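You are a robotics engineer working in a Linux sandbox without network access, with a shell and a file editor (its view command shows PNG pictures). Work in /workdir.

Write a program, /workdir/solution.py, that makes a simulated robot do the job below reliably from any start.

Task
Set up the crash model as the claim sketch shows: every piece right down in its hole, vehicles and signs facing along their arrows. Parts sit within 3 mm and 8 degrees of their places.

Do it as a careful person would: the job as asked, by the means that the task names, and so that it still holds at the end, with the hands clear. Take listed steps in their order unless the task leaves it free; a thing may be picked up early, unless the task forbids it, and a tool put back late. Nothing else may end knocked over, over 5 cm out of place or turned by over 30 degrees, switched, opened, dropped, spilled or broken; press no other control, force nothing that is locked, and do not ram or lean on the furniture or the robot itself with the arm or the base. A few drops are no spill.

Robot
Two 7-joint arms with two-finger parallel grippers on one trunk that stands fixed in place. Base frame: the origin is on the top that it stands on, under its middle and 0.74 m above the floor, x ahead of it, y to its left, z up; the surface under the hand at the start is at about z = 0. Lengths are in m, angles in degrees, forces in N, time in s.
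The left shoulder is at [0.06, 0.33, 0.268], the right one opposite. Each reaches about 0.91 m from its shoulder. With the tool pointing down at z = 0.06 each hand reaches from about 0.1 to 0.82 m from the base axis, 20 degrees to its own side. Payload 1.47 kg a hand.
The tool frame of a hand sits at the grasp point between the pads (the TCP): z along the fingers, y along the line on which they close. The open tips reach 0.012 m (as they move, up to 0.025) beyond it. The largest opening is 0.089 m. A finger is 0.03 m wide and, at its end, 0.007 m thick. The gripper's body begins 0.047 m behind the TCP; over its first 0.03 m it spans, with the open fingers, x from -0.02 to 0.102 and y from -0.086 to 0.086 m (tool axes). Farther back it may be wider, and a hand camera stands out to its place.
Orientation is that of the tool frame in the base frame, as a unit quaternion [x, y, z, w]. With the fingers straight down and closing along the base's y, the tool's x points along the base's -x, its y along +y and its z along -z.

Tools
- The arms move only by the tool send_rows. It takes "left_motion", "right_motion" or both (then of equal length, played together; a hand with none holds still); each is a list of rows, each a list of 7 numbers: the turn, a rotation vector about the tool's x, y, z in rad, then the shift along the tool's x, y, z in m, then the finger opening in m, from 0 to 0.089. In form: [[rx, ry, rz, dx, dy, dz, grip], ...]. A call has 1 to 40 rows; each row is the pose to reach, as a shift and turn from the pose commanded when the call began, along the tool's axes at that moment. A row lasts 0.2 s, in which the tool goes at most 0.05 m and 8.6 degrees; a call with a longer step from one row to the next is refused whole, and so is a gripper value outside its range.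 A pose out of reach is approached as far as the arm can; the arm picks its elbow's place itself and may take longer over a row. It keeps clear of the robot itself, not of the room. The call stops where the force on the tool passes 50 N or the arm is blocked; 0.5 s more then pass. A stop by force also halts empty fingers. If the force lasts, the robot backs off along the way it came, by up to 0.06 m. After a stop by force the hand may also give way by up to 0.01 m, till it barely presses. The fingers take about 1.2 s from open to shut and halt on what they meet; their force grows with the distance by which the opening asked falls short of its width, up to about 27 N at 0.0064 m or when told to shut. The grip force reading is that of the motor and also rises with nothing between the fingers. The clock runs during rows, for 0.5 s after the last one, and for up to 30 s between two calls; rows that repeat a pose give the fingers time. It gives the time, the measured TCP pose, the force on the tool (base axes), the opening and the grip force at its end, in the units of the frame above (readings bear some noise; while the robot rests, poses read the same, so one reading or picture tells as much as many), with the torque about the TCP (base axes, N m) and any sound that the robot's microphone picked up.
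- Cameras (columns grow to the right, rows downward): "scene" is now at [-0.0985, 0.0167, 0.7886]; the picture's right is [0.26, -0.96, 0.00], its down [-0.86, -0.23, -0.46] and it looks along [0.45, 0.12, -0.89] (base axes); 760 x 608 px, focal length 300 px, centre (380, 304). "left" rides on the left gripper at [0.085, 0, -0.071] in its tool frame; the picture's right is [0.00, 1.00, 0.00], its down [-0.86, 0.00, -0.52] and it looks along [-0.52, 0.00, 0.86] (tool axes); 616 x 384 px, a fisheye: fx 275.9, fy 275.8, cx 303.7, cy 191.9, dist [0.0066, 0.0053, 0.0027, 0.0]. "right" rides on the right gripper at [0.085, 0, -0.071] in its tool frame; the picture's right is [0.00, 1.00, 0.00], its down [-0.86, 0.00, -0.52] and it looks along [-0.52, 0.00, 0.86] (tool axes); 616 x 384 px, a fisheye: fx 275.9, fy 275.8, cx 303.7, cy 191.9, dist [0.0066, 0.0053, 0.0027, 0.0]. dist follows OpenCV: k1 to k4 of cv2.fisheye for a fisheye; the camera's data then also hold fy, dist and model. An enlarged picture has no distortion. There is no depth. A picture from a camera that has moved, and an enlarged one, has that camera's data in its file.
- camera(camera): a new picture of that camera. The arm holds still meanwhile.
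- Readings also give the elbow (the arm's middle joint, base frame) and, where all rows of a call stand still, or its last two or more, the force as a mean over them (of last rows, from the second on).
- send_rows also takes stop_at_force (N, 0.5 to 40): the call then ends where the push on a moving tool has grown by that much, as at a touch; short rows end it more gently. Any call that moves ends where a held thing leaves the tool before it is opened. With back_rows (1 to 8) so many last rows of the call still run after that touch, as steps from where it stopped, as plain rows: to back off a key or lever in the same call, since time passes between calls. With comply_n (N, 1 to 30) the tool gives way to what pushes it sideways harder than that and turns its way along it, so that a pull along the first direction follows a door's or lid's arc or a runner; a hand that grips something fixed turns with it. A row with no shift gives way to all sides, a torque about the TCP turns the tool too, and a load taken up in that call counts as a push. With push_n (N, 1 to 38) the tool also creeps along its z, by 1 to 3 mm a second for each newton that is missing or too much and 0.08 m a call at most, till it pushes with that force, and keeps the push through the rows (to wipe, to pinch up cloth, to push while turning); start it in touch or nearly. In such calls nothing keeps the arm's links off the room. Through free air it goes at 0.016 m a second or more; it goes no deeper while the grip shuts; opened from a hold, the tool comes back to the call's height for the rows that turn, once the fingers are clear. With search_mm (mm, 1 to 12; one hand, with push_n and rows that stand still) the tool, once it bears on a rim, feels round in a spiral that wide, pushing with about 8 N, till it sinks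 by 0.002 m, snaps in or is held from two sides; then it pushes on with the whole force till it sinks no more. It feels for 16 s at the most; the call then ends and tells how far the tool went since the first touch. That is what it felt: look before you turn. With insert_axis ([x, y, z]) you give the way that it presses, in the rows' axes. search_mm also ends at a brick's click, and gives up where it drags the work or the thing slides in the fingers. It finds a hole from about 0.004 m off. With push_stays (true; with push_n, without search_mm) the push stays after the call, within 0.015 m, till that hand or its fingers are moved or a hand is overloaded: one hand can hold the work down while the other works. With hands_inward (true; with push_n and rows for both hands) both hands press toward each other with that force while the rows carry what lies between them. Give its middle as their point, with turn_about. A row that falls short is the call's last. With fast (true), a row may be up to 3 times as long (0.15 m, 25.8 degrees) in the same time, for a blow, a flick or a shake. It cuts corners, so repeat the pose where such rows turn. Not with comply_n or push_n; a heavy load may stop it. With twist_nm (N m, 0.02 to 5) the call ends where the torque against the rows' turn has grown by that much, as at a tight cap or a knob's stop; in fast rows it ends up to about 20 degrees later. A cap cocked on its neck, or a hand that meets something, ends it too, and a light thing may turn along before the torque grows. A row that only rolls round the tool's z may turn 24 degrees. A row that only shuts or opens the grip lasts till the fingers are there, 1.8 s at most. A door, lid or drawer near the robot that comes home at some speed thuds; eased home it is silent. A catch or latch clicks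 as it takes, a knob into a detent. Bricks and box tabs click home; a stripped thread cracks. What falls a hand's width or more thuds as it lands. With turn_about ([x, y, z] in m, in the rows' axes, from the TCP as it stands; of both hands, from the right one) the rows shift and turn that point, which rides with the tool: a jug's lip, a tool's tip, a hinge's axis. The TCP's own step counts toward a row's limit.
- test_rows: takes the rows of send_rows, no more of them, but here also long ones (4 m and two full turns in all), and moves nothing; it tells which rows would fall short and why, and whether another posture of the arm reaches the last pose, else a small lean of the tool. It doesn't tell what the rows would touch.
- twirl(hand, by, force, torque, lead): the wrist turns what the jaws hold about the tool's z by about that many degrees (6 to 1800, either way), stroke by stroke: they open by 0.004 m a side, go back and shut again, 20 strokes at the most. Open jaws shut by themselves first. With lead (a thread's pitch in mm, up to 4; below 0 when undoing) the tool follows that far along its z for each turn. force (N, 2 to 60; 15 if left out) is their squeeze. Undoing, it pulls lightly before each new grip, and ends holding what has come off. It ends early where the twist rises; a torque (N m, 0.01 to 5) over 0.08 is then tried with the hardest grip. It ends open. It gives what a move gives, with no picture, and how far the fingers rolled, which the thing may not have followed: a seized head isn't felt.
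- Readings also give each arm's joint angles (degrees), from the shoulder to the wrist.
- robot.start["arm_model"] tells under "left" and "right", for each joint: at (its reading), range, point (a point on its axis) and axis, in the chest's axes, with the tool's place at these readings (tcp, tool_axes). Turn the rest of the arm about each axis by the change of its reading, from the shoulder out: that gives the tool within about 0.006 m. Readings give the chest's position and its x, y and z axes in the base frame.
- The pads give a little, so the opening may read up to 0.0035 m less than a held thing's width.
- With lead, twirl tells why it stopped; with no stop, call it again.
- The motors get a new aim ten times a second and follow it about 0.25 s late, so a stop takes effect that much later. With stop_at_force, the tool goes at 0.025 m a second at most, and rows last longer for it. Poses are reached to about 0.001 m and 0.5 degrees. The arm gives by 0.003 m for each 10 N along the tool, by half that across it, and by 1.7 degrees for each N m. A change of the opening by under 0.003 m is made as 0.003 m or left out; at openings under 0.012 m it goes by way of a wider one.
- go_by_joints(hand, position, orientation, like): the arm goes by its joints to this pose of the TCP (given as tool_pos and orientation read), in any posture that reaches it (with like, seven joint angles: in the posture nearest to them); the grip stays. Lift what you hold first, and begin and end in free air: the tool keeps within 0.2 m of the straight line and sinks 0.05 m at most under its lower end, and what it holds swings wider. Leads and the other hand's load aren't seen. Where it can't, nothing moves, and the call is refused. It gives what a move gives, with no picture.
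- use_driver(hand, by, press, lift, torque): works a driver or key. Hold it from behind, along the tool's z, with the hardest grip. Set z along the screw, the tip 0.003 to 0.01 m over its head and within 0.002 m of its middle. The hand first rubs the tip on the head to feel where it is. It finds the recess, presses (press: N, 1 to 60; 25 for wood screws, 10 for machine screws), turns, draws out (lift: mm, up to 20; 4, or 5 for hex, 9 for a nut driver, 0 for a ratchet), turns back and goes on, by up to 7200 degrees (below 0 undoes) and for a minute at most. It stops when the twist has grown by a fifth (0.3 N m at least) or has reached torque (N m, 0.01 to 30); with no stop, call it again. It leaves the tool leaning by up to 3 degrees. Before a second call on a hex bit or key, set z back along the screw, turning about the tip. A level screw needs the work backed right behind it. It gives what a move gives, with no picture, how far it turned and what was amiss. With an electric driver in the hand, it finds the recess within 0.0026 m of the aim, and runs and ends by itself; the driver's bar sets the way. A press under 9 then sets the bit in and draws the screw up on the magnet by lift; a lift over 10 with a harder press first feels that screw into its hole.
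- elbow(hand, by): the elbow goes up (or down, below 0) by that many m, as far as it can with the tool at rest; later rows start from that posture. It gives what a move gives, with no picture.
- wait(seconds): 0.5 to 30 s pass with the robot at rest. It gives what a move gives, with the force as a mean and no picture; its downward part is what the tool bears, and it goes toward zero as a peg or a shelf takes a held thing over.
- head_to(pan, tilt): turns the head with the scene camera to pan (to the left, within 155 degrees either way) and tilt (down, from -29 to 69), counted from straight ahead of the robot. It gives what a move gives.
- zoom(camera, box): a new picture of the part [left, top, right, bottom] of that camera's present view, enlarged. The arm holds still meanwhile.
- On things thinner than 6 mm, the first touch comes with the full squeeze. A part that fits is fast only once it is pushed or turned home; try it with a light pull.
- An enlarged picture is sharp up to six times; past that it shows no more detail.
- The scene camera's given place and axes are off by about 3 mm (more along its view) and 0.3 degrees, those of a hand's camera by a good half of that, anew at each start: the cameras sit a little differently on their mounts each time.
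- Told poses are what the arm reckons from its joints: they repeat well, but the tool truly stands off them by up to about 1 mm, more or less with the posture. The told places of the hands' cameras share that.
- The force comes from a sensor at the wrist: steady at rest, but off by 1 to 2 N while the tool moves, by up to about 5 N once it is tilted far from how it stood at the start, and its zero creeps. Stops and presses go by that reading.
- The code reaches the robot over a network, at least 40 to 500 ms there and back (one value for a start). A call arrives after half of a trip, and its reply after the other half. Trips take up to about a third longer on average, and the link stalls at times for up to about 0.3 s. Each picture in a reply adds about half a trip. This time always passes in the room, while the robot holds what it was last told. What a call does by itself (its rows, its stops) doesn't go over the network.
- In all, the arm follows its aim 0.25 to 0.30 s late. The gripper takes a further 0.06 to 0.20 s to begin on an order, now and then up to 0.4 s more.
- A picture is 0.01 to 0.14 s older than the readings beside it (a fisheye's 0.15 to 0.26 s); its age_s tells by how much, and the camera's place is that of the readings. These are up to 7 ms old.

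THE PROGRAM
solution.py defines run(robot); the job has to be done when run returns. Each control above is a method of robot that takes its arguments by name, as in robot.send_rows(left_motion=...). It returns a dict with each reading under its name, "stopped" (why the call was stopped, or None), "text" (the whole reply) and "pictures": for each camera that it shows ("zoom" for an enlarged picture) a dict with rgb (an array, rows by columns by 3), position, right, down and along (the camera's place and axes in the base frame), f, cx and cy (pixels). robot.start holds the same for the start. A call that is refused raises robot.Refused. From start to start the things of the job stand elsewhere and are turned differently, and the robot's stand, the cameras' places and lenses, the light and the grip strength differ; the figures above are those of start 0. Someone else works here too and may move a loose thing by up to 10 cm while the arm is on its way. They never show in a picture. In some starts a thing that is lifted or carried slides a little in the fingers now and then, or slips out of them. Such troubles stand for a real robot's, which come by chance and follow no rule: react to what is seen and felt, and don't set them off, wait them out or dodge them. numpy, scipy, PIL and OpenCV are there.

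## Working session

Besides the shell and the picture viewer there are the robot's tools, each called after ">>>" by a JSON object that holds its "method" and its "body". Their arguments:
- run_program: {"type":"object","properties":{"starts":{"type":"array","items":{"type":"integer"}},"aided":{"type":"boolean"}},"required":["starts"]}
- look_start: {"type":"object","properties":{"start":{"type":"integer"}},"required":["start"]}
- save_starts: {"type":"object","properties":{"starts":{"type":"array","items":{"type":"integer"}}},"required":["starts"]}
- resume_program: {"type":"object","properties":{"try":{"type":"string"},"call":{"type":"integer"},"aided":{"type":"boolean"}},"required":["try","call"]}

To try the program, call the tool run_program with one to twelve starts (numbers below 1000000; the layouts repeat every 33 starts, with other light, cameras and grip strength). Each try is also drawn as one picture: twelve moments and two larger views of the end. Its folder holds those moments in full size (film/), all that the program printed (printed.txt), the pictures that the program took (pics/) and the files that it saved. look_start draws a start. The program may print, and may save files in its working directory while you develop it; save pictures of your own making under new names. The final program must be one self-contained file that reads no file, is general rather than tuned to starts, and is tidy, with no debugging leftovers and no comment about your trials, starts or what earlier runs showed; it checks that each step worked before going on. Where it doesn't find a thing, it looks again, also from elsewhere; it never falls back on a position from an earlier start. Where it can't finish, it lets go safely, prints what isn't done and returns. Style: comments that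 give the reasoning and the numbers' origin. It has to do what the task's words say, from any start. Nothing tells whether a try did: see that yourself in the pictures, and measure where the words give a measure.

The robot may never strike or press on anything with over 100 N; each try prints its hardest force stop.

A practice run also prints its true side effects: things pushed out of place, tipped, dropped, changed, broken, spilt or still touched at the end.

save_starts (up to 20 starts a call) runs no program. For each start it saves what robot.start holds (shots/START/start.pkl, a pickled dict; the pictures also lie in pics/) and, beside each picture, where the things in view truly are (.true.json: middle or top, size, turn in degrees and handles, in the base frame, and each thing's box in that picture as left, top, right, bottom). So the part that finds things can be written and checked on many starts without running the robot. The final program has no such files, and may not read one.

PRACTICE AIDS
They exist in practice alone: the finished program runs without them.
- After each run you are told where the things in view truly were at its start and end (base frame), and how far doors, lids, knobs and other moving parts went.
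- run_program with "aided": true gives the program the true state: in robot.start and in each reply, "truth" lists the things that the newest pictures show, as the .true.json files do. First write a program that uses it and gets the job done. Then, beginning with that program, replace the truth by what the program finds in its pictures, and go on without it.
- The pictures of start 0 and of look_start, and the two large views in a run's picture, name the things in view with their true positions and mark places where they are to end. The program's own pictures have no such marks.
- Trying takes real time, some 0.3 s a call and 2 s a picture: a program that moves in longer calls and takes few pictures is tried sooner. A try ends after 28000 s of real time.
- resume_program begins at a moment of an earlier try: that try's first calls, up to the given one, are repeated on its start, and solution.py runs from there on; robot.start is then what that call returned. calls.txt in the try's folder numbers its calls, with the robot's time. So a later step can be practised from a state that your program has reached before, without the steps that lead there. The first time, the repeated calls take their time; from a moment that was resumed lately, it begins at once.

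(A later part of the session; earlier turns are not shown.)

```bash
cd /workdir; cat src/g_arm.py
```

```text
# ---------------------------------------------------------------- moving and looking

class Setback(Exception):
    """A step didn't work; the job goes on from what is known now."""


class NoWay(Setback):
    """An arm can't get to a pose; it stands in free air."""


class Rig:
    """The robot: its latest readings, its two arms and its cameras."""

    def __init__(self, robot, world):
        self.robot, self.world, self.state = robot, world, dict(robot.start)
        self.arms = {hand: Arm(self, hand) for hand in SIDES}
        self.gains = {camera: np.ones(3) for camera in ("scene", *SIDES)}
        self.lenses, self.scene_error = dict(robot.start["pictures"]), np.zeros(3)
        self.at_rest = True

    def call(self, control, **arguments):
        try:
            reply = getattr(self.robot, control)(**arguments)
        except self.robot.Refused as refusal:
            raise Setback(f"{control} was refused: {refusal}") from refusal
        self.state.update(reply)
        for arm in self.arms.values():
            if arm.load:
                arm.hold(arm.load, arm.held)
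        if reply.get("stopped"):  #dbg
            log("  stopped:", control, reply["stopped"])  #dbg
        return reply

    def rest(self):
        """Lets the arms come to rest. They trail their aim, and a picture is up to 0.26 s older than its readings."""
        if not self.at_rest:
            self.call("wait", seconds=0.5)
            self.at_rest = True
            for arm in self.arms.values():
                arm.take_bearings()

    def turn_head(self, pan):
        self.call("head_to", pan=pan, tilt=62)
        self.lenses["scene"] = self.call("camera", camera="scene")["pictures"]["scene"]

    def look(self, camera, point, focal):
        """A picture about a point, enlarged to that focal length (px), with all known things expected in it."""
        self.rest()
        lens = self.lenses[camera]
        size = np.array(lens["rgb"].shape[1::-1])
        if camera == "scene":
            local = carry(inverse(camera_pose(lens)), point)
            offset = local[:2] / local[2]
        else:
            local = carry(inverse(self.arms[camera].tool @ CAMERA), point)
            offset = unit(local[:2]) * np.arctan2(norm(local[:2]), local[2])        # a fisheye maps angles
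        half = size / 2 * min(lens["f"] / focal, 1)
        middle = np.clip(lens["f"] * offset + (lens["cx"], lens["cy"]), half, size - half)
        box_ = [int(edge) for edge in (*(middle - half), *(middle + half))]
        picture = self.call("zoom", camera=camera, box=box_)["pictures"]["zoom"]
        error = self.scene_error if camera == "scene" else self.arms[camera].tool[:3, :3] @ self.arms[camera].camera_error
        view = View(picture, shifted(camera_pose(picture), error), self.gains[camera])
        view.name = camera
        view.body = [(TRUNK, pose())] + [part for arm in self.arms.values() for part in arm.parts(camera)]
        self.expect(view)
        keep(self, view, picture)  #dbg
        return view

    def expect(self, view, *but):
        """Readies a view for measuring some things: all the others are expected."""
        view.expect(view.body + [(thing.shape, thing.T) for thing in self.world.known(but)])
        return view


def camera_pose(picture):
    axes = np.column_stack([picture["right"], picture["down"], picture["along"]])
    return pose(Rotation.from_matrix(axes).as_matrix(), picture["position"])


def between(A, B, shares):
    """Poses on the straight way from A to B."""
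    shares = np.asarray(shares, float)[:, None]
    return pose(A[:3, :3] @ turn(shares * turn_of(A[:3, :3].T @ B[:3, :3])), A[:3, 3] + shares * (B[:3, 3] - A[:3, 3]))


def are_near(A, B, scale=1.0):
    return norm(A[:3, 3] - B[:3, 3]) < 0.03 * scale and angle_between(A, B) < 17 * DEG * scale


def backed(T, distance):
    """A tool pose drawn back along its fingers."""
    return shifted(T, -np.asarray(distance)[..., None] * T[..., :3, 2])


# As test_rows tells, the robot keeps the gripper out of these zones round the pedestals, and reckons it wide open.
PEDESTAL_ZONES = [Block(pose(position=(0.062, shoulder(hand)[1], 0)), (0.084, 0.073, 0.17), 0.073) for hand in SIDES]


def off_limits(tools):
    points, margins = gripper_balls(round(FULLY_OPEN / MM), False)
    return clearance(PEDESTAL_ZONES, carry(tools, points), -margins, 0.01) < 0


class Arm:
    def __init__(self, rig, hand):
        self.rig, self.hand = rig, hand
        self.aim, self.grip = self.tool, FULLY_OPEN     # what was last commanded
        self.camera_error = np.zeros(3)
        self.load, self.held = None, None               # the piece in the fingers, and its pose in the tool
        self.ruled_out = []                             # tool poses that this arm has failed to reach
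        # The robot keeps its links well clear of the shoulders and the other upper arm, and no row leads behind the mast.
        self.keep_out = [Block(pose(position=shoulder(hand)), (0.1, 0.1, 0.095), 0.1),
                         Block(pose(position=shoulder(hand) * (1, -1, 1) + 0.1 * Z), (0.135, 0.135, 0.195), 0.135),
                         Block(pose(position=-0.58 * X), (0.5, 0.2, 1))]

    @property
    def tool(self):
        state = self.rig.state
        return pose(Rotation.from_quat(state[f"{self.hand}_orientation"]).as_matrix(), state[f"{self.hand}_tool_pos"])

    @property
    def joints(self):
        return np.radians(self.rig.state[f"{self.hand}_joint angles"])

    @property
    def gap(self):
        return self.rig.state[f"{self.hand}_finger_gap"]

    @property
    def other(self):
        return next(arm for arm in self.rig.arms.values() if arm is not self)

    def hold(self, piece, held):
        self.load, self.held, piece.T = piece, held, self.tool @ held

    def parts(self, camera):
        """What of this arm can show in a camera's picture."""
        gripper = gripper_shape(round(self.gap / MM), camera != self.hand), self.tool
        return [gripper] if camera == self.hand else [gripper, (arm_shape(forward(self.hand, self.joints)[1]), pose())]

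    def robot_blocks(self):
        """The rest of the robot, as obstacles."""
        tool, balls = forward(self.other.hand, self.other.joints)
        links = [rod(balls[a], balls[b], LINK_RADII[a]) for a, b in ((0, 2), (3, 4), (4, 9), (10, 11), (11, 14))]
        return TRUNK_BLOCKS + links + [Block(tool @ pose(position=(0.025, 0, -0.06)), (0.08, 0.087, 0.085))]

    def posture(self, T, obstacles):
        """The most comfortable joint angles for a tool pose, and their cost; None if it can't be had.

        Postures with the elbow up and the wrist unflipped can all be reached from each other by rows.
        """
        q = arm_postures(self.hand, T)
        q = q[(np.abs(q[:, 2]) < 75 * DEG) & (q[:, 3] < 170 * DEG) & (np.abs(q[:, 4]) < 115 * DEG)]
        if not len(q) or off_limits(T) or any(are_near(T, failed) for failed in self.ruled_out):
            return None, np.inf
        links = forward(self.hand, q)[1][:, BEYOND_ELBOW]
        room = clearance(obstacles + self.keep_out, links, LINK_RADII[BEYOND_ELBOW], 0.06)
        slack = np.minimum(q - JOINT_LOW, JOINT_HIGH - q)
        cost = (q[:, 2] / 0.8) ** 2 + (q[:, 4] / 1.8) ** 2 + np.exp(-slack / (12 * DEG)) @ (2, 2, 2, 2, 2, 2, 6)
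        cost += 2 * np.exp(-(q[:, 3] - 40 * DEG) / (12 * DEG))        # a stretched arm gives and can't follow
        cost += np.where(room > 8 * MM, 0.03 / np.maximum(room, MM) - 0.5, np.inf)
        return (q[np.argmin(cost)], cost.min()) if np.isfinite(cost.min()) else (None, np.inf)

    def rows(self, poses):
        steps = inverse(self.aim) @ np.array(poses)
        turns = turn_of(steps[:, :3, :3])
        for k in range(1, len(turns)):        # past half a turn, a rotation vector must not flip round
            options = turns[k] + np.array([[0], [-2 * np.pi], [2 * np.pi]]) * unit(turns[k])
            turns[k] = options[np.argmin(norm(options - turns[k - 1]))]
        return {f"{self.hand}_motion": np.column_stack([turns, steps[:, :3, 3], np.full(len(steps), self.grip)]).tolist()}

    def send(self, poses, grip=None, **options):
        """Goes through these poses, a row for each; tells whether the last one was reached."""
        self.grip = self.grip if grip is None else float(np.clip(grip, 0, FULLY_OPEN))
        reply = self.rig.call("send_rows", **self.rows(poses), **options)
        self.rig.at_rest = False
        miss, twist = norm((self.tool - poses[-1])[:3, 3]), angle_between(self.tool, poses[-1])
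        arrived = not reply["stopped"] and miss < 7 * MM and twist < 3 * DEG        # it may still trail by some mm
        self.aim = poses[-1] if arrived else self.tool
        if not arrived and "push_n" not in options:  #dbg
            log("  missed by %.1f mm %.1f deg" % (miss / MM, twist / DEG), np.degrees(self.joints).round())  #dbg
        return arrived

    def take_bearings(self):
        """Rows count from the commanded pose, which a resting tool misses by about 0.4 mm at random.

        Meeting the reading part way averages that out; a larger gap means that the command was lost track of.
        """
        close = norm((self.tool - self.aim)[:3, 3]) < 1.2 * MM and angle_between(self.tool, self.aim) < DEG
        if not close:  #dbg
            log("  bearings", self.hand, (self.tool - self.aim)[:3, 3] / MM, "%.1f deg" % (angle_between(self.tool, self.aim) / DEG))  #dbg
        self.aim = between(self.aim, self.tool, [0.4 if close else 1])[0]

    def line(self, T, grip=None, step=0.04, **options):
        count = max(norm(T[:3, 3] - self.aim[:3, 3]) / step, angle_between(self.aim, T) / (8 * DEG))
        count = int(np.clip(np.ceil(count), 1, 40))
        return self.send(between(self.aim, T, np.arange(1, count + 1) / count), grip, **options)

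    def fingers(self, opening):
        self.send([self.aim], opening)

    def route(self, q_from, q_to):
        """Tool poses along the straight way in joint space, raised where things are in the way; or None."""
        count = int(np.abs(q_to - q_from).max() / (3 * DEG)) + 3
        tools, balls = forward(self.hand, np.linspace(q_from, q_to, count))
        points, room = gripper_balls(round(self.grip / MM), False)
        if self.load:
            points = np.vstack([points, carry(self.held, self.load.shape.corners)])
            room = np.pad(room, (0, len(points) - len(room)))
        points = np.concatenate([carry(tools, points), balls[:, -5:]], 1)
        room = np.concatenate([room, LINK_RADII[-5:]])
        things, lift = self.rig.world.obstacles([self.load]), np.zeros(count)
        if not self.load:        # an empty hand also keeps over anything that has been moved unseen
            things.append(Block(pose(), (2, 2, 0.085)))
        tight = np.arange(count)
        while len(tight):        # 25 mm is more than the arm cuts off a corner at these speeds
            tight = tight[clearance(things, points[tight] + lift[tight, None, None] * Z, room) < 25 * MM]
            lift[tight] += 0.01
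            if lift.max() > 0.35:
                return None
        way = np.concatenate([[0], np.cumsum(norm(np.diff(tools[:, :3, 3], axis=0)))])
        lift = (lift - np.maximum(np.abs(way - way[:, None]) - 0.03, 0)).max(1)
        raised = np.concatenate([points, balls[:, BEYOND_ELBOW][:, :-5]], 1) + lift[:, None, None] * Z
        room = clearance(self.robot_blocks(), raised, np.concatenate([room, LINK_RADII[BEYOND_ELBOW][:-5]]))
        if room.min() < min(room[0] - 3 * MM, room[-1] - 3 * MM, 0.015):
            return None
        return shifted(tools, lift[:, None] * Z)

    def routes(self, q):
        """Ways to a posture: straight, by way of the arm folded up, or by way of its parking pose."""
        yield self.route(self.joints, q)
        middle = (self.joints + q) / 2 * [1, 0, 0, 0, 0, 0, 1]
        folded = [middle + np.radians([lean, 0, 0, 115, 0, 65, 0]) for lean in (0, 25, -25, 50, -50, 80, -80)]
        for halfway in (*folded, self.parking_posture):
            legs = self.route(self.joints, halfway), self.route(halfway, q)
            if legs[0] is not None and legs[1] is not None:
                yield np.concatenate(legs)

    def in_rows(self, way):
        """Thins closely spaced poses out to rows as long as allowed (0.05 m, 8.6 degrees)."""
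        dense = [self.aim]
        for T in way:
            count = int(max(norm(T[:3, 3] - dense[-1][:3, 3]) / 0.008, angle_between(T, dense[-1]) / (1.5 * DEG))) + 1
            dense += list(between(dense[-1], T, np.arange(1, count + 1) / count))
        rows = [dense[0]]
        for before, T in zip(dense, dense[1:]):
            if norm(T[:3, 3] - rows[-1][:3, 3]) > 0.045 or angle_between(T, rows[-1]) > 7.8 * DEG:
                rows.append(before)
        return np.array(rows[1:] + [dense[-1]])

    def can_follow(self, way, then=()):
        """Asks the robot whether it would get through a way, and through some poses after it."""
        sparse = way[np.linspace(len(way) - 1, 0, min(len(way), 40 - len(then))).astype(int)[::-1]]
        try:
            text = self.rig.call("test_rows", **self.rows([*sparse, *then]))["text"]
        except Setback:        # too long to be tested, and so to be a good way
            return False
        if "fall short" in text:  #dbg
            log("  test of", len(sparse), "+", len(then), re.sub(r"(\d+, )+", "..", text)[:200])  #dbg
        return "fall short" not in text

    def follow(self, way):
        for part in np.array_split(way, (len(way) - 1) // 21 + 1):        # 21 rows turn by less than half a turn
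            within_a_row = norm((part[0] - self.aim)[:3, 3]) < 0.049 and angle_between(part[0], self.aim) < 8.5 * DEG
            if not ((within_a_row or self.line(part[0])) and self.send(part)):
                return False
        return True

    def travel(self, T, grip=None, then=()):
        """Goes to a tool pose in free air, such that the poses `then` can be reached from there."""
        self.grip = self.grip if grip is None else min(grip, FULLY_OPEN)
        obstacles = self.rig.world.obstacles([self.load]) + self.robot_blocks()
        q, _ = self.posture(T, obstacles)
        for attempt in range(2 * (q is not None)):
            ways = islice((self.in_rows([*way, T]) for way in self.routes(q) if way is not None), 3)
            way = next((way for way in ways if self.can_follow(way, then)), None)
            arrived = way is not None and self.follow(way)
            self.check_load()
            if arrived:
                log("  posture off", np.degrees(self.joints - q).round(), "links %.0f mm" % (clearance(obstacles, forward(self.hand, self.joints)[1][BEYOND_ELBOW], LINK_RADII[BEYOND_ELBOW], 0.1) / MM))  #dbg
                return
            if attempt == 0 and not self.unwind(obstacles) and way is None:
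                break
        self.ruled_out += [T] * (T is not self.parking_pose)
        raise NoWay("the arm can't get there")

    def unwind(self, obstacles):
        """Where rows have led the arm into an awkward posture, it rises and takes a comfortable one; tells if it did."""
        q, _ = self.posture(self.tool, obstacles)
        if q is not None and np.abs(q - self.joints).max() < 35 * DEG:
            return False
        self.line(shifted(self.tool, Z * np.clip(0.25 - self.tool[2, 3], 0, 0.12)), stop_at_force=10)
        for T in between(self.tool, self.parking_pose, (0, 0.3, 0.6, 1)):
            q, _ = self.posture(T, obstacles)
            if q is not None:
                with suppress(Setback):
                    self.rig.call("go_by_joints", hand=self.hand, position=T[:3, 3].tolist(),
                                  orientation=Rotation.from_matrix(T[:3, :3]).as_quat().tolist(), like=np.degrees(q).tolist())
                    self.aim, self.rig.at_rest = self.tool, False
                    log("  unwound", np.degrees(self.joints).round())  #dbg
                    return True
        return False

    def check_load(self):
        """Shut fingers that have met tell that the piece has slipped out."""
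        if self.load:
            self.rig.rest()
            if self.gap < 2 * MM:
                piece, self.load = self.load, None
                piece.lose()
                raise Setback(f"the {piece.kind} slipped out")

    @cached_property
    def parking_pose(self):
        """High up and to its own side with the upper arm upright, where it hides little and is out of the other arm's way."""
        side = SIDES[self.hand]
        return pose(turn(Z * side * 35 * DEG) @ np.diag([1, -1, -1]), (0.4, 0.55 * side, 0.46))

    @cached_property
    def parking_posture(self):
        return self.posture(self.parking_pose, [])[0]

    @property
    def parked(self):
        return norm(self.tool[:3, 3] - self.parking_pose[:3, 3]) < 0.02

    def park(self):
        if not self.parked:
            self.travel(self.parking_pose)
```

```bash
cd /workdir; cat src/h_plan.py
```

```text
# ---------------------------------------------------------------- planning

STANDOFF = 0.07     # from this far back the camera sees a piece whole, past the fingertips
HOVER = 0.085       # a peg carried this high over a slab clears the tallest piece on it (72 mm)
TO_TAKE, TO_LET_GO = 6 * MM, 4 * MM     # how far each pad stands off a piece
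STEEPEST = 68 * DEG     # leaning more than this, the gripper's body meets the desk
ELBOW_ROOM = 0.1    # pieces nearer than this to a grip can be in the gripper's way
DOWN = np.diag([-1.0, 1, -1])
# To stand one of these up, one corner of each pad has to come close to the desk and the other to the board.
SHORT = ("barrel", "hydrant")


class Grip:
    """Ways to hold a piece at one width with one orientation of the tool: tool poses in the piece's frame."""

    def __init__(self, poses, width, costs):
        self.poses, self.width, self.costs = poses, width, costs
        self.axes = poses[0, :3, :3]

    def turned(self, on_piece=np.eye(3), in_tool=np.eye(3)):
        return Grip(pose(on_piece) @ self.poses @ pose(in_tool), self.width, self.costs)


def pinches(kind, frame, sweep=360):
    """The grips that close along a frame's y axis, coming from so many degrees round it.

    The pads stop at the widest part between them. They hold well if they touch it at points that
    lie opposite each other, far apart, well within the pads and in line with the peg.
    """
    shape, landmark = SHAPES[kind], LANDMARKS[kind][1] * MM
    flat = shape.corners @ frame
    cells = grid(np.arange(-70, 71), (0,), np.arange(-75, 50)) * MM
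    cells = cells[((cells >= flat.min(0) - MM) & (cells <= flat.max(0) + MM))[:, ::2].all(1)]
    bulge = np.array([0.1 - shape.cast((cells + side * 0.1 * Y) @ frame.T, -side * frame[:, 1])[0] for side in (1, -1)])
    cells, bulge = cells[np.isfinite(bulge).all(0)], np.float32(bulge[:, np.isfinite(bulge).all(0)])
    fine, aside = 0.5 if kind in SHORT else 1, 37.5 if kind in VEHICLES else 17.5
    offsets = grid(np.arange(-aside, aside + 0.5, 2.5 * fine), np.arange(-5, 23 * fine, 2.5 * fine)) * MM
    grips = []
    for angle, height in product(np.arange(0, sweep, 10 * fine) * DEG, [landmark] + [landmark / 2] * (kind in SIGNS)):
        axes = frame @ turn(Y * angle)
        spots = np.float32((cells @ turn(Y * angle))[:, ::2])
        tips = np.float32(axes[2, ::2] * height + offsets)
        deep = tips[:, 1:] - spots[:, 1]
        corner = np.maximum(np.abs(spots[:, 0] - tips[:, :1]) - (PAD_WIDTH / 2 - PAD_CORNER), 0)
        inset = PAD_CORNER - np.hypot(corner, np.maximum(PAD_CORNER - deep, 0))
        stops = np.where(inset > -1.5 * MM, bulge[:, None], -1).max(2)        # a pad may land 1.5 mm off
        touch = (bulge[:, None] > stops[:, :, None] - 0.25 * MM).all(0) & (deep < PAD_LENGTH - 3 * MM)
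        touch = touch * np.clip(inset / (3 * MM) - 0.33, 0, 1)
        area = touch.sum(1) + 1e-6
        middle = touch @ spots / area[:, None]
        spread = np.sqrt(np.maximum(touch @ (spots ** 2).sum(1) / area - (middle ** 2).sum(1), 0))
        contact = middle @ axes[:, ::2].T
        lever = norm(contact[:, :2]) + 0.1 * np.abs(contact[:, 2]) + 2 * MM        # side forces are about a tenth of the push
        cost = 0.6 * lever / (spread + MM) + 12 / area + ((tips[:, 1] - middle[:, 1]) / 0.02 - 0.65) ** 2
        widths = np.round(stops.sum(0) / MM)
        usable = (area > 4) & (deep.max(1) < 0.06) & (widths < 78)        # the palm is 72 mm behind the tips
        for width in np.unique(widths[usable]):
            which = usable & (widths == width)
            tcp = np.column_stack([tips[:, 0], (stops[0] - stops[1]) / 2, tips[:, 1] - fingertip(width * MM)])
            grips.append(Grip(pose(axes, tcp[which] @ axes.T), width * MM, cost[which]))
    return grips


@lru_cache(None)
def grips_of(kind):
    if is_round(kind):        # across it, or end to end
        return pinches(kind, DOWN) + pinches(kind, turn(X * 90 * DEG) @ DOWN, sweep=1)
    turns = [0 * Z, 90 * Z, 90 * X] if kind in VEHICLES else [yaw * Z for yaw in range(0, 180, 30)]
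    grips = [grip for by in turns for grip in pinches(kind, turn(by * DEG) @ DOWN)]
    return grips + [grip.turned(in_tool=HALF_TURN[:3, :3]) for grip in grips]


def grips_for(piece):
    """A piece's grips. A round one is taken from any side, one of them with the pads level."""
    grips = grips_of(piece.kind)
    if not is_round(piece.kind):
        return grips
    axis = piece.T[:3, 2]
    level = (np.cross(Z, axis) if axis[2] < 0.95 else Y) @ piece.T[:3, :3]
    yaws = np.arctan2(level[1], level[0]) + np.arange(0, 360, 15) * DEG
    return [grip.turned(on_piece=R) for R in about(Z, yaws) for grip in grips if (piece.T[2, :3] @ R @ grip.axes)[2] < 0]


def rough_grips(piece):
    """Any ways to get level pads round a piece. It turns to them as they shut, and then is held somehow.

    That works the better the more of it comes well between them, and the less it has to turn.
    """
    shape, skin = piece.shape, piece.shape.edges[0][:, :3]
    skin = skin[::len(skin) // 600 + 1] - shape.centre
    offsets = grid(np.arange(-40, 41, 4), np.arange(-20, 31, 2.5)) * MM
    grips = []
    for yaw, lean in grid(np.arange(0, 180, 10), np.arange(-60, 61, 10)) * DEG:
        axes = piece.T[:3, :3].T @ turn(Z * yaw) @ turn(Y * lean) @ DOWN
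        along, across, ahead = (skin @ axes).T
        deep = offsets[:, 1:] - ahead
        inset = np.minimum(PAD_WIDTH / 2 - np.abs(along - offsets[:, :1]), deep)
        met, held = inset > -2 * MM, (inset > 4 * MM) & (deep < PAD_LENGTH)
        stops, holds = (np.array([np.where(part, side * across, -1).max(1) for side in (1, -1)]) for part in (met, held))
        usable = (held.mean(1) > 0.1) & (holds.sum(0) > 0.7 * stops.sum(0)) & (deep.max(1) < 0.06) & (stops.sum(0) < 0.075)
        widths = np.ceil(stops.sum(0) / (3 * MM)) * 3 * MM
        for width in np.unique(widths[usable]):
            which = usable & (widths == width)
            tcp = np.column_stack([offsets[:, 0], (stops[0] - stops[1]) / 2, offsets[:, 1] - fingertip(width)])[which]
            grips.append(Grip(pose(axes, shape.centre + tcp @ axes.T), width, width / 0.015 - 2 * np.log(held[which].mean(1))))
    return grips + [grip.turned(in_tool=HALF_TURN[:3, :3]) for grip in grips]


def lean_cost(axes):
    lean = np.arccos(np.clip(-axes[..., 2, 2], -1, 1))
    return np.where(lean < STEEPEST, (lean / (45 * DEG)) ** 2, np.inf)


def crowding(obstacles, tools, opening, fine=False):
    """A cost for each tool pose that grows as the gripper nears something; endless under 1.2 mm."""
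    points, margins = gripper_balls(round(opening / MM), fine)
    room = clearance(obstacles, carry(tools, points), margins, 15 * MM)
    return np.where(room > 1.2 * MM, 6 * MM / np.maximum(room, MM) - 0.4, np.inf)


def passage(obstacles, tool, width, play):
    """Crowding on the ways to and from a grip: open along the fingers, and shut straight up."""
    return max(crowding(obstacles, backed(tool, np.arange(0, STANDOFF, 0.023)), width + 2 * play, True).max(),
               crowding(obstacles, shifted(tool, np.array([[0], [0.02], [0.045]]) * Z), width, True).max())


class Plan:
    """An arm, its grip on a piece (the tool's pose in the piece's frame) and the place to put it."""

    def __init__(self, arm, piece, grip, width, place, cost, rough=False):
        self.arm, self.piece, self.grip, self.width, self.place, self.cost = arm, piece, grip, width, place, cost
        self.rough = rough


class Planner:
    def __init__(self, rig):
        self.rig, self.world = rig, rig.world

    def home(self, piece, anyhow=False):
        """The best move of a piece to its own place or to a stopover on the way there, or None.

        Three stopovers get any piece upright. More are only made where they lead home, or `anyhow`.
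        """
        search, own = Search(self.rig, piece), self.own_places(piece)
        plan, anyhow = search.best(own), anyhow or search.holder
        if plan or not (own or anyhow):
            return plan
        return self.stopover(search, [self.spare_holes(piece), *self.flat_places(piece)], anyhow or piece.moves < 3)

    def away(self, piece, spots):
        """A move that gets a piece clear of some spots, or None."""
        choices = [[place for place in places if norm(place.T[:3, 3] - spots).min() > ELBOW_ROOM]
                   for places in (self.spare_holes(piece), *self.flat_places(piece))]
        return self.stopover(Search(self.rig, piece), choices)

    def down(self, piece):
        """A move that lays a held piece down, or None."""
        return self.stopover(Search(self.rig, piece), self.flat_places(piece))

    def haul(self, piece):
        """A move out of a tight spot in a rough grip, which only allows setting the piece down as it was; or None."""
        return Search(self.rig, piece, rough=True).best(self.free_spots(piece, piece.T[:3, :3]), good_enough=8)

    def is_hemmed_in(self, piece):
        return not self.world.ground().seated(piece.T) and self.down(piece) is None

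    def stopover(self, search, choices, anyhow=True):
        """A move to one of the first places from which the next move gets the piece home, or `anyhow` just to the first."""
        first = None
        for places in choices:
            for _ in range(20):
                plan = search.best(places, good_enough=6)
                if plan is None:
                    break
                if self.leads_home(plan):
                    return plan
                first = first or plan
                places = [place for place in places if place is not plan.place]
        return first if anyhow else None

    def leads_home(self, plan):
        piece, now = plan.piece, plan.piece.T
        piece.T = plan.place.T
        onward = Search(self.rig, piece, afresh=True).best(self.own_places(piece), good_enough=12)
        piece.T = now
        return onward is not None

    def own_places(self, piece):
        """The places of its kind that no loose piece is in the way of."""
        return [turned for place in self.world.free_places(piece.kind) for turned in place.headings(is_round(piece.kind))
                if self.room_at(piece, place.T, loose_only=True) > 3 * MM]

    def spare_holes(self, piece):
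        holes = [Place(slab, T) for slab in self.world.slabs() for T in holes_of(slab)]
        holes = [hole for hole in holes if all(norm((hole.T - place.T)[:3, 3]) > 0.03 for place in self.world.places)]
        holes = sorted(holes, key=lambda hole: -self.spot_merit(piece, hole.T[:3, 3]))[:4]
        return [place for hole in holes for place in hole.headings(True) if self.room_at(piece, place.T) > 6 * MM]

    def flat_places(self, piece):
        return [self.free_spots(piece, R) for R in self.better_postures(piece)]

    def better_postures(self, piece):
        """Rotations to rest a piece in, on the way to upright; last, the one that it is in.

        The bus is too long to be held by its ends. From its side it gets to its wheels by way of its flat rear.
        """
        R = piece.T[:3, :3]
        if piece.kind in ("bus", "van") and R[2, 0] < 0.8 and R[2, 2] < 0.7:
            yield turn(Y * -90 * DEG)
        if R[2, 2] < -0.5:        # upside down; a round piece is tipped over the line on which it is held
            across = next((arm.held[1, :3] for arm in self.rig.arms.values() if arm.load is piece and is_round(piece.kind)), Y)
            yield from about(X if piece.kind in VEHICLES else across, np.array([90, -90]) * DEG)
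        rests = postures(piece.kind, False)
        yield R if is_round(piece.kind) and abs(R[2, 2]) < 0.5 else rests[np.argmax(rests[:, 2] @ R[2])]

    def room_at(self, piece, T, loose_only=False):
        """How near a piece would come to the others when it is lowered into that pose."""
        others = [other for other in self.world.pieces if other is not piece and not (loose_only and other.place)]
        skin = carry(T, np.vstack([piece.shape.corners, piece.shape.edges[0][::5, :3]]))
        return clearance(self.world.blocks(others), skin + np.array([0, 0.02, 0.04])[:, None, None] * Z).min()

    def spot_merit(self, piece, points):
        """A good spot to put something down for a moment has room round it and is in easy reach."""
        tall = self.world.blocks([self.world.sketch, self.world.leaflet, *self.world.pieces], piece) + TRUNK_BLOCKS
        return clearance(tall, points[..., None, :] + 0.03 * Z, enough=0.15) - 0.1 * norm(points - (0.3, 0, 0))

    def free_spots(self, piece, R):
        """Places on level ground for a piece in that posture. Its top is not to point away from the robot."""
        ground, shape = self.world.ground(), piece.shape
        points = grid(np.arange(0.12, 0.48, 0.02), self.world.middle + np.arange(-0.52, 0.53, 0.02), (0,))
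        around = ground.height(points[:, None] + (shape.radius + 0.02) * about(Z, np.arange(12) * 30 * DEG)[:, 0])
        points = (points + around[:, :1] * Z)[np.ptp(around, axis=1) == 0]
        merit, places = self.spot_merit(piece, points), []
        for _ in range(4):
            point = points[np.argmax(merit)]
            merit[norm(points - point) < 0.09] = -np.inf
            for rotation in about(Z, np.arange(0, 360, 30) * DEG) @ R:
                T = pose(rotation, point - rotation @ shape.centre * (1, 1, 0) - Z * (shape.corners @ rotation[2]).min())
                if rotation[0, 2] < 0.3 and self.room_at(piece, T) > 0.01:
                    places.append(Place(None, T))
        return places


class Search:
    """Finds the cheapest grip, arm and place for a piece. The dear checks are only made where they could matter."""

    def __init__(self, rig, piece, afresh=False, rough=False):
        holder = next((arm for arm in rig.arms.values() if arm.load is piece and not afresh), None)
        if holder:
            grips = [Grip(inverse(holder.held)[None], holder.gap, np.zeros(1))]
        else:
            grips = rough_grips(piece) if rough else grips_for(piece)
        self.piece, self.rough = piece, rough
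        self.holder, self.arms = holder, [holder] if holder else list(rig.arms.values())
        self.obstacles = rig.world.obstacles([piece]) + TRUNK_BLOCKS
        axes = np.array([grip.axes for grip in grips])
        first = np.array([grip.costs.min() for grip in grips])
        self.extra = np.zeros(len(grips))
        if not holder:
            self.extra += lean_cost(piece.T[:3, :3] @ axes) + self.sight_cost(axes)
            # What has failed is not tried again in just the same way.
            self.extra += 0.5 * min(piece.failures, 3) * np.sin(5 * (piece.T[:3, :3] @ axes)[:, :, 0].sum(1) + 2 * piece.failures) ** 2
        keep = np.isfinite(self.extra)
        self.grips = [grip for grip, kept in zip(grips, keep) if kept]
        self.axes, self.first, self.extra = axes[keep], first[keep], self.extra[keep]
        self.taking, self.reaching = lru_cache(None)(self.taking), lru_cache(None)(self.reaching)

    def sight_cost(self, axes):
        """The camera has to be well off the axis of a slim piece to see its peg, which tells how a round one is turned."""
        if self.piece.kind in VEHICLES:
            return 0
        sight = axes @ unit(Z * 0.04 - CAMERA[:3, 3])
        return (np.maximum((45 if self.piece.kind in SIGNS else 55) * DEG - np.arccos(-sight[:, 2]), 0) / (15 * DEG)) ** 2

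    def taking(self, g):
        grip = self.grips[g]
        if self.holder:
            return grip.costs
        tools = self.piece.T @ grip.poses
        return np.where(off_limits(tools), np.inf, grip.costs + crowding(self.obstacles, tools, grip.width + 2 * TO_TAKE))

    def reaching(self, arm, g):
        """The cost of an arm's posture at a grip, and of the way there."""
        if self.holder:
            return 0.0
        grip = self.grips[g]
        tool = self.piece.T @ grip.poses[np.argmin(self.taking(g))]
        detour = 0.7 * (not arm.other.parked) + 1.5 * (not are_near(arm.aim, backed(tool, STANDOFF)))
        return self.posture_cost(arm, tool, backed(tool, STANDOFF)) + detour

    def posture_cost(self, arm, *tools):
        cost = 0.0
        for tool in tools:
            cost = max(cost, 0.5 * arm.posture(tool, self.obstacles)[1]) if np.isfinite(cost) else cost
        return cost

    def best(self, places, good_enough=0.0):
        best = Plan(None, None, None, None, None, np.inf)
        if not places or not self.grips:
            return None
        known = self.extra + lean_cost(np.array([place.T[:3, :3] for place in places])[:, None] @ self.axes)
        hope = known + self.first
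        for p, g in zip(*np.unravel_index(np.argsort(hope, None), hope.shape)):
            if not max(hope[p, g], good_enough) < best.cost:
                break
            grip, place, costs = self.grips[g], places[p], known[p, g] + self.taking(g)
            open_ = np.flatnonzero(costs < best.cost)
            if not len(open_) or min(self.reaching(arm, g) for arm in self.arms) + costs.min() >= best.cost:
                continue
            # A peg that is let go a little early drops the rest of the way.
            puts = shifted(place.T, Z * 3 * MM * (self.piece.kind in SHORT and place.slab is not None)) @ grip.poses
            costs = costs[open_] + crowding(self.obstacles, puts[open_], grip.width + 2 * TO_LET_GO)
            for k in open_[np.argsort(costs)][:3 * (costs.min() < best.cost)]:
                put = puts[k]
                cost = known[p, g] + grip.costs[k] + passage(self.obstacles, put, grip.width, TO_LET_GO)
                if not self.holder and cost < best.cost:
                    cost += passage(self.obstacles, self.piece.T @ grip.poses[k], grip.width, TO_TAKE)
                for arm in self.arms:
                    total = cost + self.reaching(arm, g)
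                    if total < best.cost:
                        total += self.posture_cost(arm, put, shifted(put, Z * HOVER), backed(put, STANDOFF))
                    if total < best.cost:
                        best = Plan(arm, self.piece, grip.poses[k], grip.width, place, total, self.rough)
                if np.isfinite(cost):
                    break
        return best if best.arm else None
```

```bash
cd /workdir; cat src/i_survey.py
```

```text
# ---------------------------------------------------------------- taking stock

# Large pieces are looked for first: once found, they can't be taken for smaller ones.
SEARCH_ORDER = [(*VEHICLES, "tree"), (*SIGNS, "marker", "barrel", "lamp"), ("hydrant",)]
SURE = 0.5     # least trust in a sighting


def alike(a, b):
    """Whether two pieces or sightings agree in kind and, to about 35 degrees, in stance and heading."""
    return a.kind == b.kind and (norm(a.T[:3, 2] - b.T[:3, 2]) if is_round(a.kind) else angle_between(a.T, b.T)) < 0.6


class Survey:
    """Finds the things on the desk and keeps track of them."""

    def __init__(self, rig):
        self.rig, self.world = rig, rig.world
        self.mirages = []       # (kind, place) where a close look showed no such piece

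    def take_stock(self):
        world = self.world
        for arm in self.rig.arms.values():        # straight up first: nothing is known of the desk yet
            arm.line(shifted(arm.aim, np.array([-0.05, 0, 0.12])))
        self.park()
        self.find_furnishings([world.board, world.sketch, world.leaflet, *world.holders])
        if world.board.T is None or world.sketch.T is None:
            raise Setback("the board or the sketch is not to be seen")
        pairs = [[world.board], [world.sketch, world.leaflet], world.holders]
        world.middle = np.median([np.mean([thing.T[1, 3] for thing in pair]) for pair in pairs
                                  if all(thing.T is not None for thing in pair)])
        seen = world.board.T
        for arm in self.rig.arms.values():
            with suppress(NoWay):        # piece and hole are measured in one picture, so most of that error cancels anyway
                self.calibrate(arm)
            arm.park()
        error = (world.board.T - seen)[:3, 3]        # the head's camera is off by what a hand's finds the board moved
        if norm(error) < 0.02:
            self.rig.scene_error = error
            for thing in world.known([world.board]):
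                thing.T = flat_pose(thing, *(thing.T[:3, 3] + error)[:2], yaw_of(thing.T))
        self.read_sketch()
        self.complete()

    def park(self):
        for arm in self.rig.arms.values():
            arm.park()

    def wide_views(self):
        """Ever other views of the desk as a whole."""
        for pan in (None, 0, 25, -25):
            if pan is not None:
                self.rig.turn_head(pan)
            yield self.rig.look("scene", np.array([0.3, self.world.middle + (pan or 0) * 0.01, 0]), 480)
        for hand, side in SIDES.items():
            yield self.rig.look(hand, np.array([0.35, 0.3 * side, 0]), 330)

    def find_furnishings(self, missing):
        """Finds the board, stands or holders, wherever they are on the desk; tells whether all were found."""
        for view in self.wide_views():
            for thing in list(missing):
                T, share = find_flat(self.rig.expect(view, thing), thing, self.world.ground(thing))
                log(thing.kind, None if T is None else (T[:3, 3] / MM, "yaw %.1f share %.2f" % (yaw_of(T) / DEG, share)))  #dbg
                if share > 0.5:
                    self.world.shift(thing, T)
                    missing = [other for other in missing if other is not thing]
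                    if thing is self.world.board:
                        self.balance(view)
            if not missing:
                return True
        return False

    def check_furnishings(self):
        """Clears the view and finds again whichever of the board, holders and stands has been moved."""
        self.park()
        world, view = self.world, next(self.wide_views())
        moved = []
        for thing in world.known(world.pieces):
            T, share = fit_flat(self.rig.expect(view, thing), thing, thing.T, (5, 3, 2), 4 * MM)
            log("  still there?", thing.kind, "%.2f" % share, (T - thing.T)[:3, 3] / MM)  #dbg
            if share < 0.35:
                moved.append(thing)
        if moved:
            self.find_furnishings(moved)

    def balance(self, view):
        """Takes the colour cast out of a view, and of that camera's later ones."""
        gain = colour_cast(self.rig.expect(view, self.world.board), self.world.board.T)
        if gain is not None:
            self.rig.gains[view.name] = self.rig.gains[view.name] * gain
            view.tint(gain)

    def calibrate(self, arm):
        """Measures how a hand's camera sits on its mount.

        Where the pads show gives that across the line of sight, the board's known height along it.
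        """
        board = self.world.board
        self.go_and_see(arm, board.T[:3, 3], 0.3)
        view = self.rig.look(arm.hand, carry(arm.tool, Z * 0.02), 520)
        T, board_share = fit_edges(BOARD, board.T, self.rig.expect(view, board), stiffness(0.01, 2 * DEG), (16, 8, 4, 3))
        self.balance(view)
        view.expect([])
        fingers, prior = Shape(finger_parts(arm.gap)[:4]), stiffness(3 * MM, 0.05 * DEG)
        starts = shifted(arm.tool, grid((-3, 0, 3), (-6, -3, 0, 3, 6), (-3, 0, 3)) * MM @ view.camera[:3, :3].T)
        pads, share = max((fit_edges(fingers, start, view, prior, (12, 8, 4, 3), arm.tool) for start in starts), key=lambda fit: fit[1])
        if min(share, board_share) > 0.55:
            error, sight = arm.tool[:3, 3] - pads[:3, 3], carry(arm.tool, Z * 0.005) - view.origin
            error += sight * (BOARD_TOP - T[2, 3] - error[2]) / sight[2]
            arm.camera_error = arm.tool[:3, :3].T @ error
            board.T = flat_pose(board, *(T[:3, 3] + error)[:2], yaw_of(T))
        log("pads", arm.hand, arm.camera_error / MM, "shares %.2f %.2f" % (share, board_share), board.T[:3, 3] / MM)  #dbg

    def read_sketch(self):
        """Reads the sketch with the scene camera or, where that leaves doubt, with a hand's."""
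        sketch = self.world.sketch
        middle = carry(sketch.T @ MAP, np.zeros(3))
        for camera in ("scene", "right", "left"):
            if camera != "scene":
                self.go_and_see(self.rig.arms[camera], middle, 0.36, (50, 35, 65), towards=-sketch.T[:3, 1])
            view = self.rig.look(camera, middle, 1200 if camera == "scene" else 450)
            T = fit_edges(SKETCH, sketch.T, self.rig.expect(view, sketch), stiffness(0.01, 2 * DEG), (12, 8, 5, 3, 3))[0]
            self.world.places = read_sketch(view, T, self.world.board)
            self.park()
            if self.world.places:
                return
        raise Setback("the sketch can't be read")

    def viewpoints(self, arm, point, distance, heights, towards):
        """Tool poses from which the hand's camera has a free sight of a point, the handiest first.

        `heights` are elevations in degrees, in order of preference; `towards` is a preferred side.
        """
        obstacles = self.world.obstacles() + arm.robot_blocks()
        points, room = gripper_balls(round(FULLY_OPEN / MM), False)
        options = []
        for rank, azimuth in product(range(len(heights)), np.arange(0, 360, 30) * DEG):
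            elevation = heights[rank] * DEG
            outward = np.array([np.cos(azimuth) * np.cos(elevation), np.sin(azimuth) * np.cos(elevation), np.sin(elevation)])
            right = np.array([np.sin(azimuth), -np.cos(azimuth), 0])
            T = pose(np.column_stack([right, np.cross(right, outward), -outward]), point + distance * outward) @ inverse(CAMERA)
            cost = arm.posture(T, obstacles)[1]
            if np.isfinite(cost) and clearance(obstacles, carry(T, points), room) > 0.025:
                sight = point + np.arange(0.055, distance, 0.01)[:, None] * outward
                hidden = clearance(obstacles, sight) < 0.012
                options.append((cost + 0.5 * rank + 4 * hidden + 0.3 * angle_between(T, arm.tool) - 4 * outward @ towards, T))
        return [T for _, T in sorted(options, key=lambda option: option[0])]

    def go_and_see(self, arm, point, distance, heights=(65, 80, 50), towards=np.zeros(3)):
        arm.other.park()
        for T in self.viewpoints(arm, point, distance, heights, towards)[:4]:
            try:
                return arm.travel(T, FULLY_OPEN)
            except NoWay:
                continue
        raise NoWay("no viewpoint can be reached")

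    def send_a_camera(self, point, distance, **wishes):
        """Brings the handier arm's camera to see a point; gives that arm, or None."""
        for arm in sorted(self.rig.arms.values(), key=lambda arm: -point[1] * SIDES[arm.hand] - 0.1 * arm.other.parked):
            try:
                self.go_and_see(arm, point, distance, **wishes)
                return arm
            except NoWay:
                continue
        return None

    def lost(self):
        return [piece for piece in self.world.pieces if piece.T is None]

    def spot(self, views, any_way=False, sure=SURE):
        """Looks for the lost pieces in some views."""
        ground = self.world.ground()
        for kinds in SEARCH_ORDER:
            found = [sighting for kind in kinds if any(piece.kind == kind for piece in self.lost()) for view in views
                     for sighting in sightings(self.rig.expect(view), kind, ground, self.world.on_desk, any_way)]
            found = [sighting for sighting in found if sighting.trust > sure + 0.15 * sum(
                kind == sighting.kind and norm(place - sighting.centre) < 0.02 for kind, place in self.mirages)]
            for sighting in sorted(found, key=lambda sighting: -sighting.merit):
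                piece = next((piece for piece in self.lost() if piece.kind == sighting.kind), None)
                if piece:
                    self.rig.expect(sighting.view)        # what has been found since may explain it
                    sighting.weigh()
                    if sighting.trust > sure and all(norm(other.centre - sighting.centre) > 0.018
                                                     for other in self.world.known() if other in self.world.pieces):
                        piece.T, piece.measured, piece.place = sighting.T, False, None
                        log("  found", piece.kind, sighting.view.name, "%.2f" % sighting.trust, (piece.centre / MM).round(), "up %.2f" % piece.T[2, 2])  #dbg

    def search(self):
        """Searches the desk till no piece is lost: from the head, then by hand where the head can't see.

        A second round looks at everything by hand, also for pieces that lean on something.
        """
        desk = grid(np.arange(-0.04, 0.62, 0.02), self.world.middle + np.arange(-0.6, 0.61, 0.02), (0.025,))
        desk = desk[self.world.on_desk(desk)]
        self.check_furnishings()
        views = [self.rig.look("scene", np.array([x, self.world.middle + y, 0]), 1600)
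                 for x, y in product((0.07, 0.25, 0.47), (-0.45, -0.15, 0.15, 0.45))]
        self.spot(views)
        self.spot(views)        # with most things explained, the faint ones stand out
        for thorough in (False, True):
            unseen = desk if thorough else self.beyond(desk, views)
            while self.lost() and len(unseen):
                crowd = norm(unseen[:, None] - unseen) < 0.11
                near = crowd[np.argmax(crowd.sum(1))]
                point = unseen[near].mean(0)
                unseen = unseen[~near]
                arm = self.send_a_camera(point, 0.38)
                if arm:
                    view = self.rig.look(arm.hand, point, 720)
                    self.spot([view], thorough, SURE - 0.1 * thorough)
                    unseen = self.beyond(unseen, [view])
            if not thorough:
                self.spot(views, True)

    def beyond(self, points, views):
        """Those points round which no view would show a whole piece."""
        for view in views:
            around = points[:, None] + 0.025 * np.array([X, -X, Y, -Y]) + 0.03 * Z
            points = points[~self.rig.expect(view).shows(*view.project(around)).all(1)]
        return points

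    def examine(self, piece, view, reach=0.045):
        """Measures a piece in a close view, against the poses and kinds that it could be taken for.

        Tells whether it is there, within `reach` of where it was thought to be.
        """
        ground, centre = self.world.ground(), piece.centre
        self.rig.expect(view, piece)
        kinds = SIGNS if piece.kind in SIGNS and not piece.measured else [piece.kind]
        found = [rival for kind in kinds for rival in with_rivals(Sighting(view, kind, ground, piece.T), ground)]
        if not piece.measured or found[0].trust < 0.75:
            for kind in kinds:
                found += with_rivals(Sighting(view, kind, ground, drawn_to_colours(view, kind, piece.T)), ground)
                found += sightings(view, kind, ground, lambda points: norm((points - centre)[:, :2]) < reach, True, 2)
        # A near tie is no reason to doubt what was seen before.
        as_before = [other for other in found if piece.measured and alike(other, piece) and norm(other.centre - centre) < 0.01]
        best = max(found, key=lambda sighting: sighting.merit * (1.2 if sighting in as_before else 1))
        log("  examined", piece.kind, "as", best.kind, "%.2f" % best.trust, (best.centre / MM).round(1), "moved %.1f" % (norm(best.centre - centre) / MM), "up %.2f gap %.1f" % (best.T[2, 2], best.gap / MM), "plain" if best.plain else "")  #dbg
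        if best.kind != piece.kind or best.trust < SURE:
            return False
        rivals = [other.merit for other in found if not alike(other, best)]
        log("    rival %.2f" % (max(rivals, default=0) / best.merit))  #dbg
        piece.T = self.trued(best)
        piece.measured = best in as_before or (best.plain and max(rivals, default=0) < 0.8 * best.merit)
        for place in self.world.free_places(piece.kind):
            off = inverse(place.T) @ piece.T
            if piece.measured and norm(off[:3, 3]) < 5 * MM and off[2, 2] > 0.98 and (is_round(piece.kind) or off[0, 0] > 0.98):
                self.accept(piece, place, view)
        return True

    def trued(self, sighting):
        """A piece that seems nearly upright is so exactly, and a round one in a hole is turned as the hole is."""
        T, shape, ground = sighting.T, SHAPES[sighting.kind], self.world.ground()
        if T[2, 2] < np.cos(8 * DEG):
            return T
        yaw, doubt = yaw_of(T), 5 * DEG
        if is_round(sighting.kind) and ground.seated(T):
            slab = self.world.slab_under(T[:3, 3])
            yaw, doubt = yaw_of(min(slab.T @ holes_of(slab), key=lambda hole: norm((hole - T)[:3, 3]))), 0.2 * DEG
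        upright, share = fit_edges(shape, pose(turn(Z * yaw), T[:3, 3]), sighting.view, stiffness(4 * MM, (0.2 * DEG, 0.2 * DEG, doubt)),
                                   sighting.view.reaches(T[:3, 3], 1.5, 1, 0.7), gap_below=ground.gap_below(shape))
        log("    trued %.2f -> %.2f" % (sighting.share, share), (upright - T)[:3, 3] / MM)  #dbg
        return upright if share > sighting.share - 0.12 else T

    def sits_in(self, piece, place, view):
        """Whether a piece shows right down in a place, and not back to front.

        The peg ties it to the hole, so how far it shows from there gives its height.
        """
        self.rig.expect(view, piece)
        prior, reaches = stiffness((0.3 * MM, 0.3 * MM, 4 * MM), 2 * DEG), view.reaches(place.T[:3, 3], 3, 2, 1.2, 0.6)
        T, share = fit_edges(piece.shape, place.T, view, prior, reaches)
        off = inverse(place.T) @ T
        log("  sits?", piece.kind, view.name, "share %.2f" % share, off[:3, 3] / MM, turn_of(off[:3, :3]) / DEG)  #dbg
        if piece.kind in VEHICLES and fit_edges(piece.shape, place.T @ HALF_TURN, view, prior, reaches)[1] > share + 0.05:
            return False
        if piece.kind in SIGNS and printed_side(view, T) < 0:
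            return False
        off_turn = np.arccos(min(off[2, 2], 1)) if is_round(piece.kind) else angle_between(T, place.T)
        return share > 0.55 and norm(off[:2, 3]) < 2 * MM and abs(off[2, 3]) < 2.5 * MM and off_turn < 6 * DEG

    def accept(self, piece, place, view):
        """Counts a piece as being in a place if a view shows it there; tells whether it does."""
        if not self.sits_in(piece, place, view):
            return False
        piece.T, piece.measured, piece.place = place.T, True, place.drawn if place.kind else None
        return True

    def review(self):
        """Checks from the head that all that has been placed is still there. What is in doubt gets a close look."""
        self.check_furnishings()
        board, unchecked = self.world.board, [piece for piece in self.world.pieces if piece.place]
        for corner in grid((-0.08, 0.08), (-0.06, 0.06), (0.03,)):
            view = self.rig.look("scene", carry(board.T, corner), 1800)
            if self.refit(board, view, 4 * MM):
                unchecked = [piece for piece in unchecked
                             if not (self.shows_well(piece, view) and self.sits_in(piece, piece.place, view))]
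        for piece in unchecked:
            piece.measured, piece.place = False, None
        self.complete()

    def shows_well(self, piece, view):
        """Whether a view shows most of a piece and, of a sign, which side is its face."""
        shows = self.rig.expect(view, piece).shows(*view.project(carry(piece.T, piece.shape.corners)), 8)
        return shows.mean() > 0.7 and (piece.kind not in SIGNS or printed_side(view, piece.T) > 0)

    def close_up(self, arm, piece, margin=0.03):
        """A picture of a piece with a margin round it, as far as the camera can enlarge (sixfold)."""
        self.rig.rest()
        distance = norm(piece.centre - carry(arm.tool, CAMERA[:3, 3]))
        return self.rig.look(arm.hand, piece.centre, min(1600, 308 * distance / (piece.shape.radius + margin)))

    def in_sight(self, arm, piece):
        """Whether a hand's camera, where it is, has a good view of a piece."""
        camera = arm.tool @ CAMERA
        sight = piece.centre - camera[:3, 3]
        way = camera[:3, 3] + sight * np.linspace(0, 1, 40)[:, None]
        fingers = gripper_shape(round(arm.gap / MM), False)
        rays = (carry(piece.T, piece.shape.corners) - camera[:3, 3]) @ arm.tool[:3, :3]
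        return (norm(sight) < 0.36 and unit(sight) @ camera[:3, 2] > np.cos(30 * DEG)
                and clearance(self.world.obstacles([piece]) + TRUNK_BLOCKS, way[:-4]) > 0.01
                and not np.isfinite(fingers.cast(CAMERA[:3, 3], rays)[0]).any())

    def confirm(self, piece, attempt):
        """Looks closely at a piece, each attempt from another side, and at what else is in doubt there."""
        side = np.zeros(3) if attempt == 0 else turn(Z * attempt * 110 * DEG) @ X
        if piece.kind in SIGNS and piece.T[2, 2] > 0.7:        # a sign that stands is best seen from before or behind
            side += 0.7 * piece.T[:3, 0] * np.sign(piece.T[0, 0] * -1)
        arm = self.send_a_camera(piece.centre, 0.25, heights=(55, 70, 45), towards=side)
        if arm is None:
            return self.give_up_on(piece)
        for other in self.world.pieces:
            if other.T is not None and not other.measured and (other is piece or self.in_sight(arm, other)):
                view = self.close_up(arm, other)
                self.refit_slabs(view)
                if not self.examine(other, view) and other is piece:
                    self.give_up_on(piece)
                    self.spot([view], True)

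    def give_up_on(self, piece):
        """The piece isn't where it was thought to be. Only a surer sighting there will count from now on."""
        self.mirages.append((piece.kind, piece.centre))
        piece.lose()

    def refit(self, slab, view, doubt):
        """Corrects the board or a holder by what shows of it in a view; tells whether that fits."""
        T, share = fit_flat(self.rig.expect(view, slab), slab, slab.T, (24, 12, 6, 4, 3), doubt)
        log("    refit", slab.kind, "share %.2f" % share, (T - slab.T)[:3, 3] / MM, turn_of(T[:3, :3] @ slab.T[:3, :3].T) / DEG)  #dbg
        if share > 0.55:
            slab.T = T
            for piece in self.world.pieces:
                if piece.place:
                    piece.T = piece.place.T
        return share > 0.55

    def refit_slabs(self, view):
        for slab in self.world.slabs():
            if len(self.rig.expect(view, slab).outline(slab.shape, slab.T, 100)[0]) > 25:
                self.refit(slab, view, 4 * MM)

    def complete(self):
        """Searches and looks till every piece is known for sure, or three rounds are spent."""
        for attempt in range(3):
            if self.lost():
                self.search()
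            for piece in sorted(self.world.pieces, key=lambda piece: 0 if piece.T is None else -piece.centre[1]):
                if piece.T is not None and not piece.measured:
                    self.confirm(piece, attempt)
```

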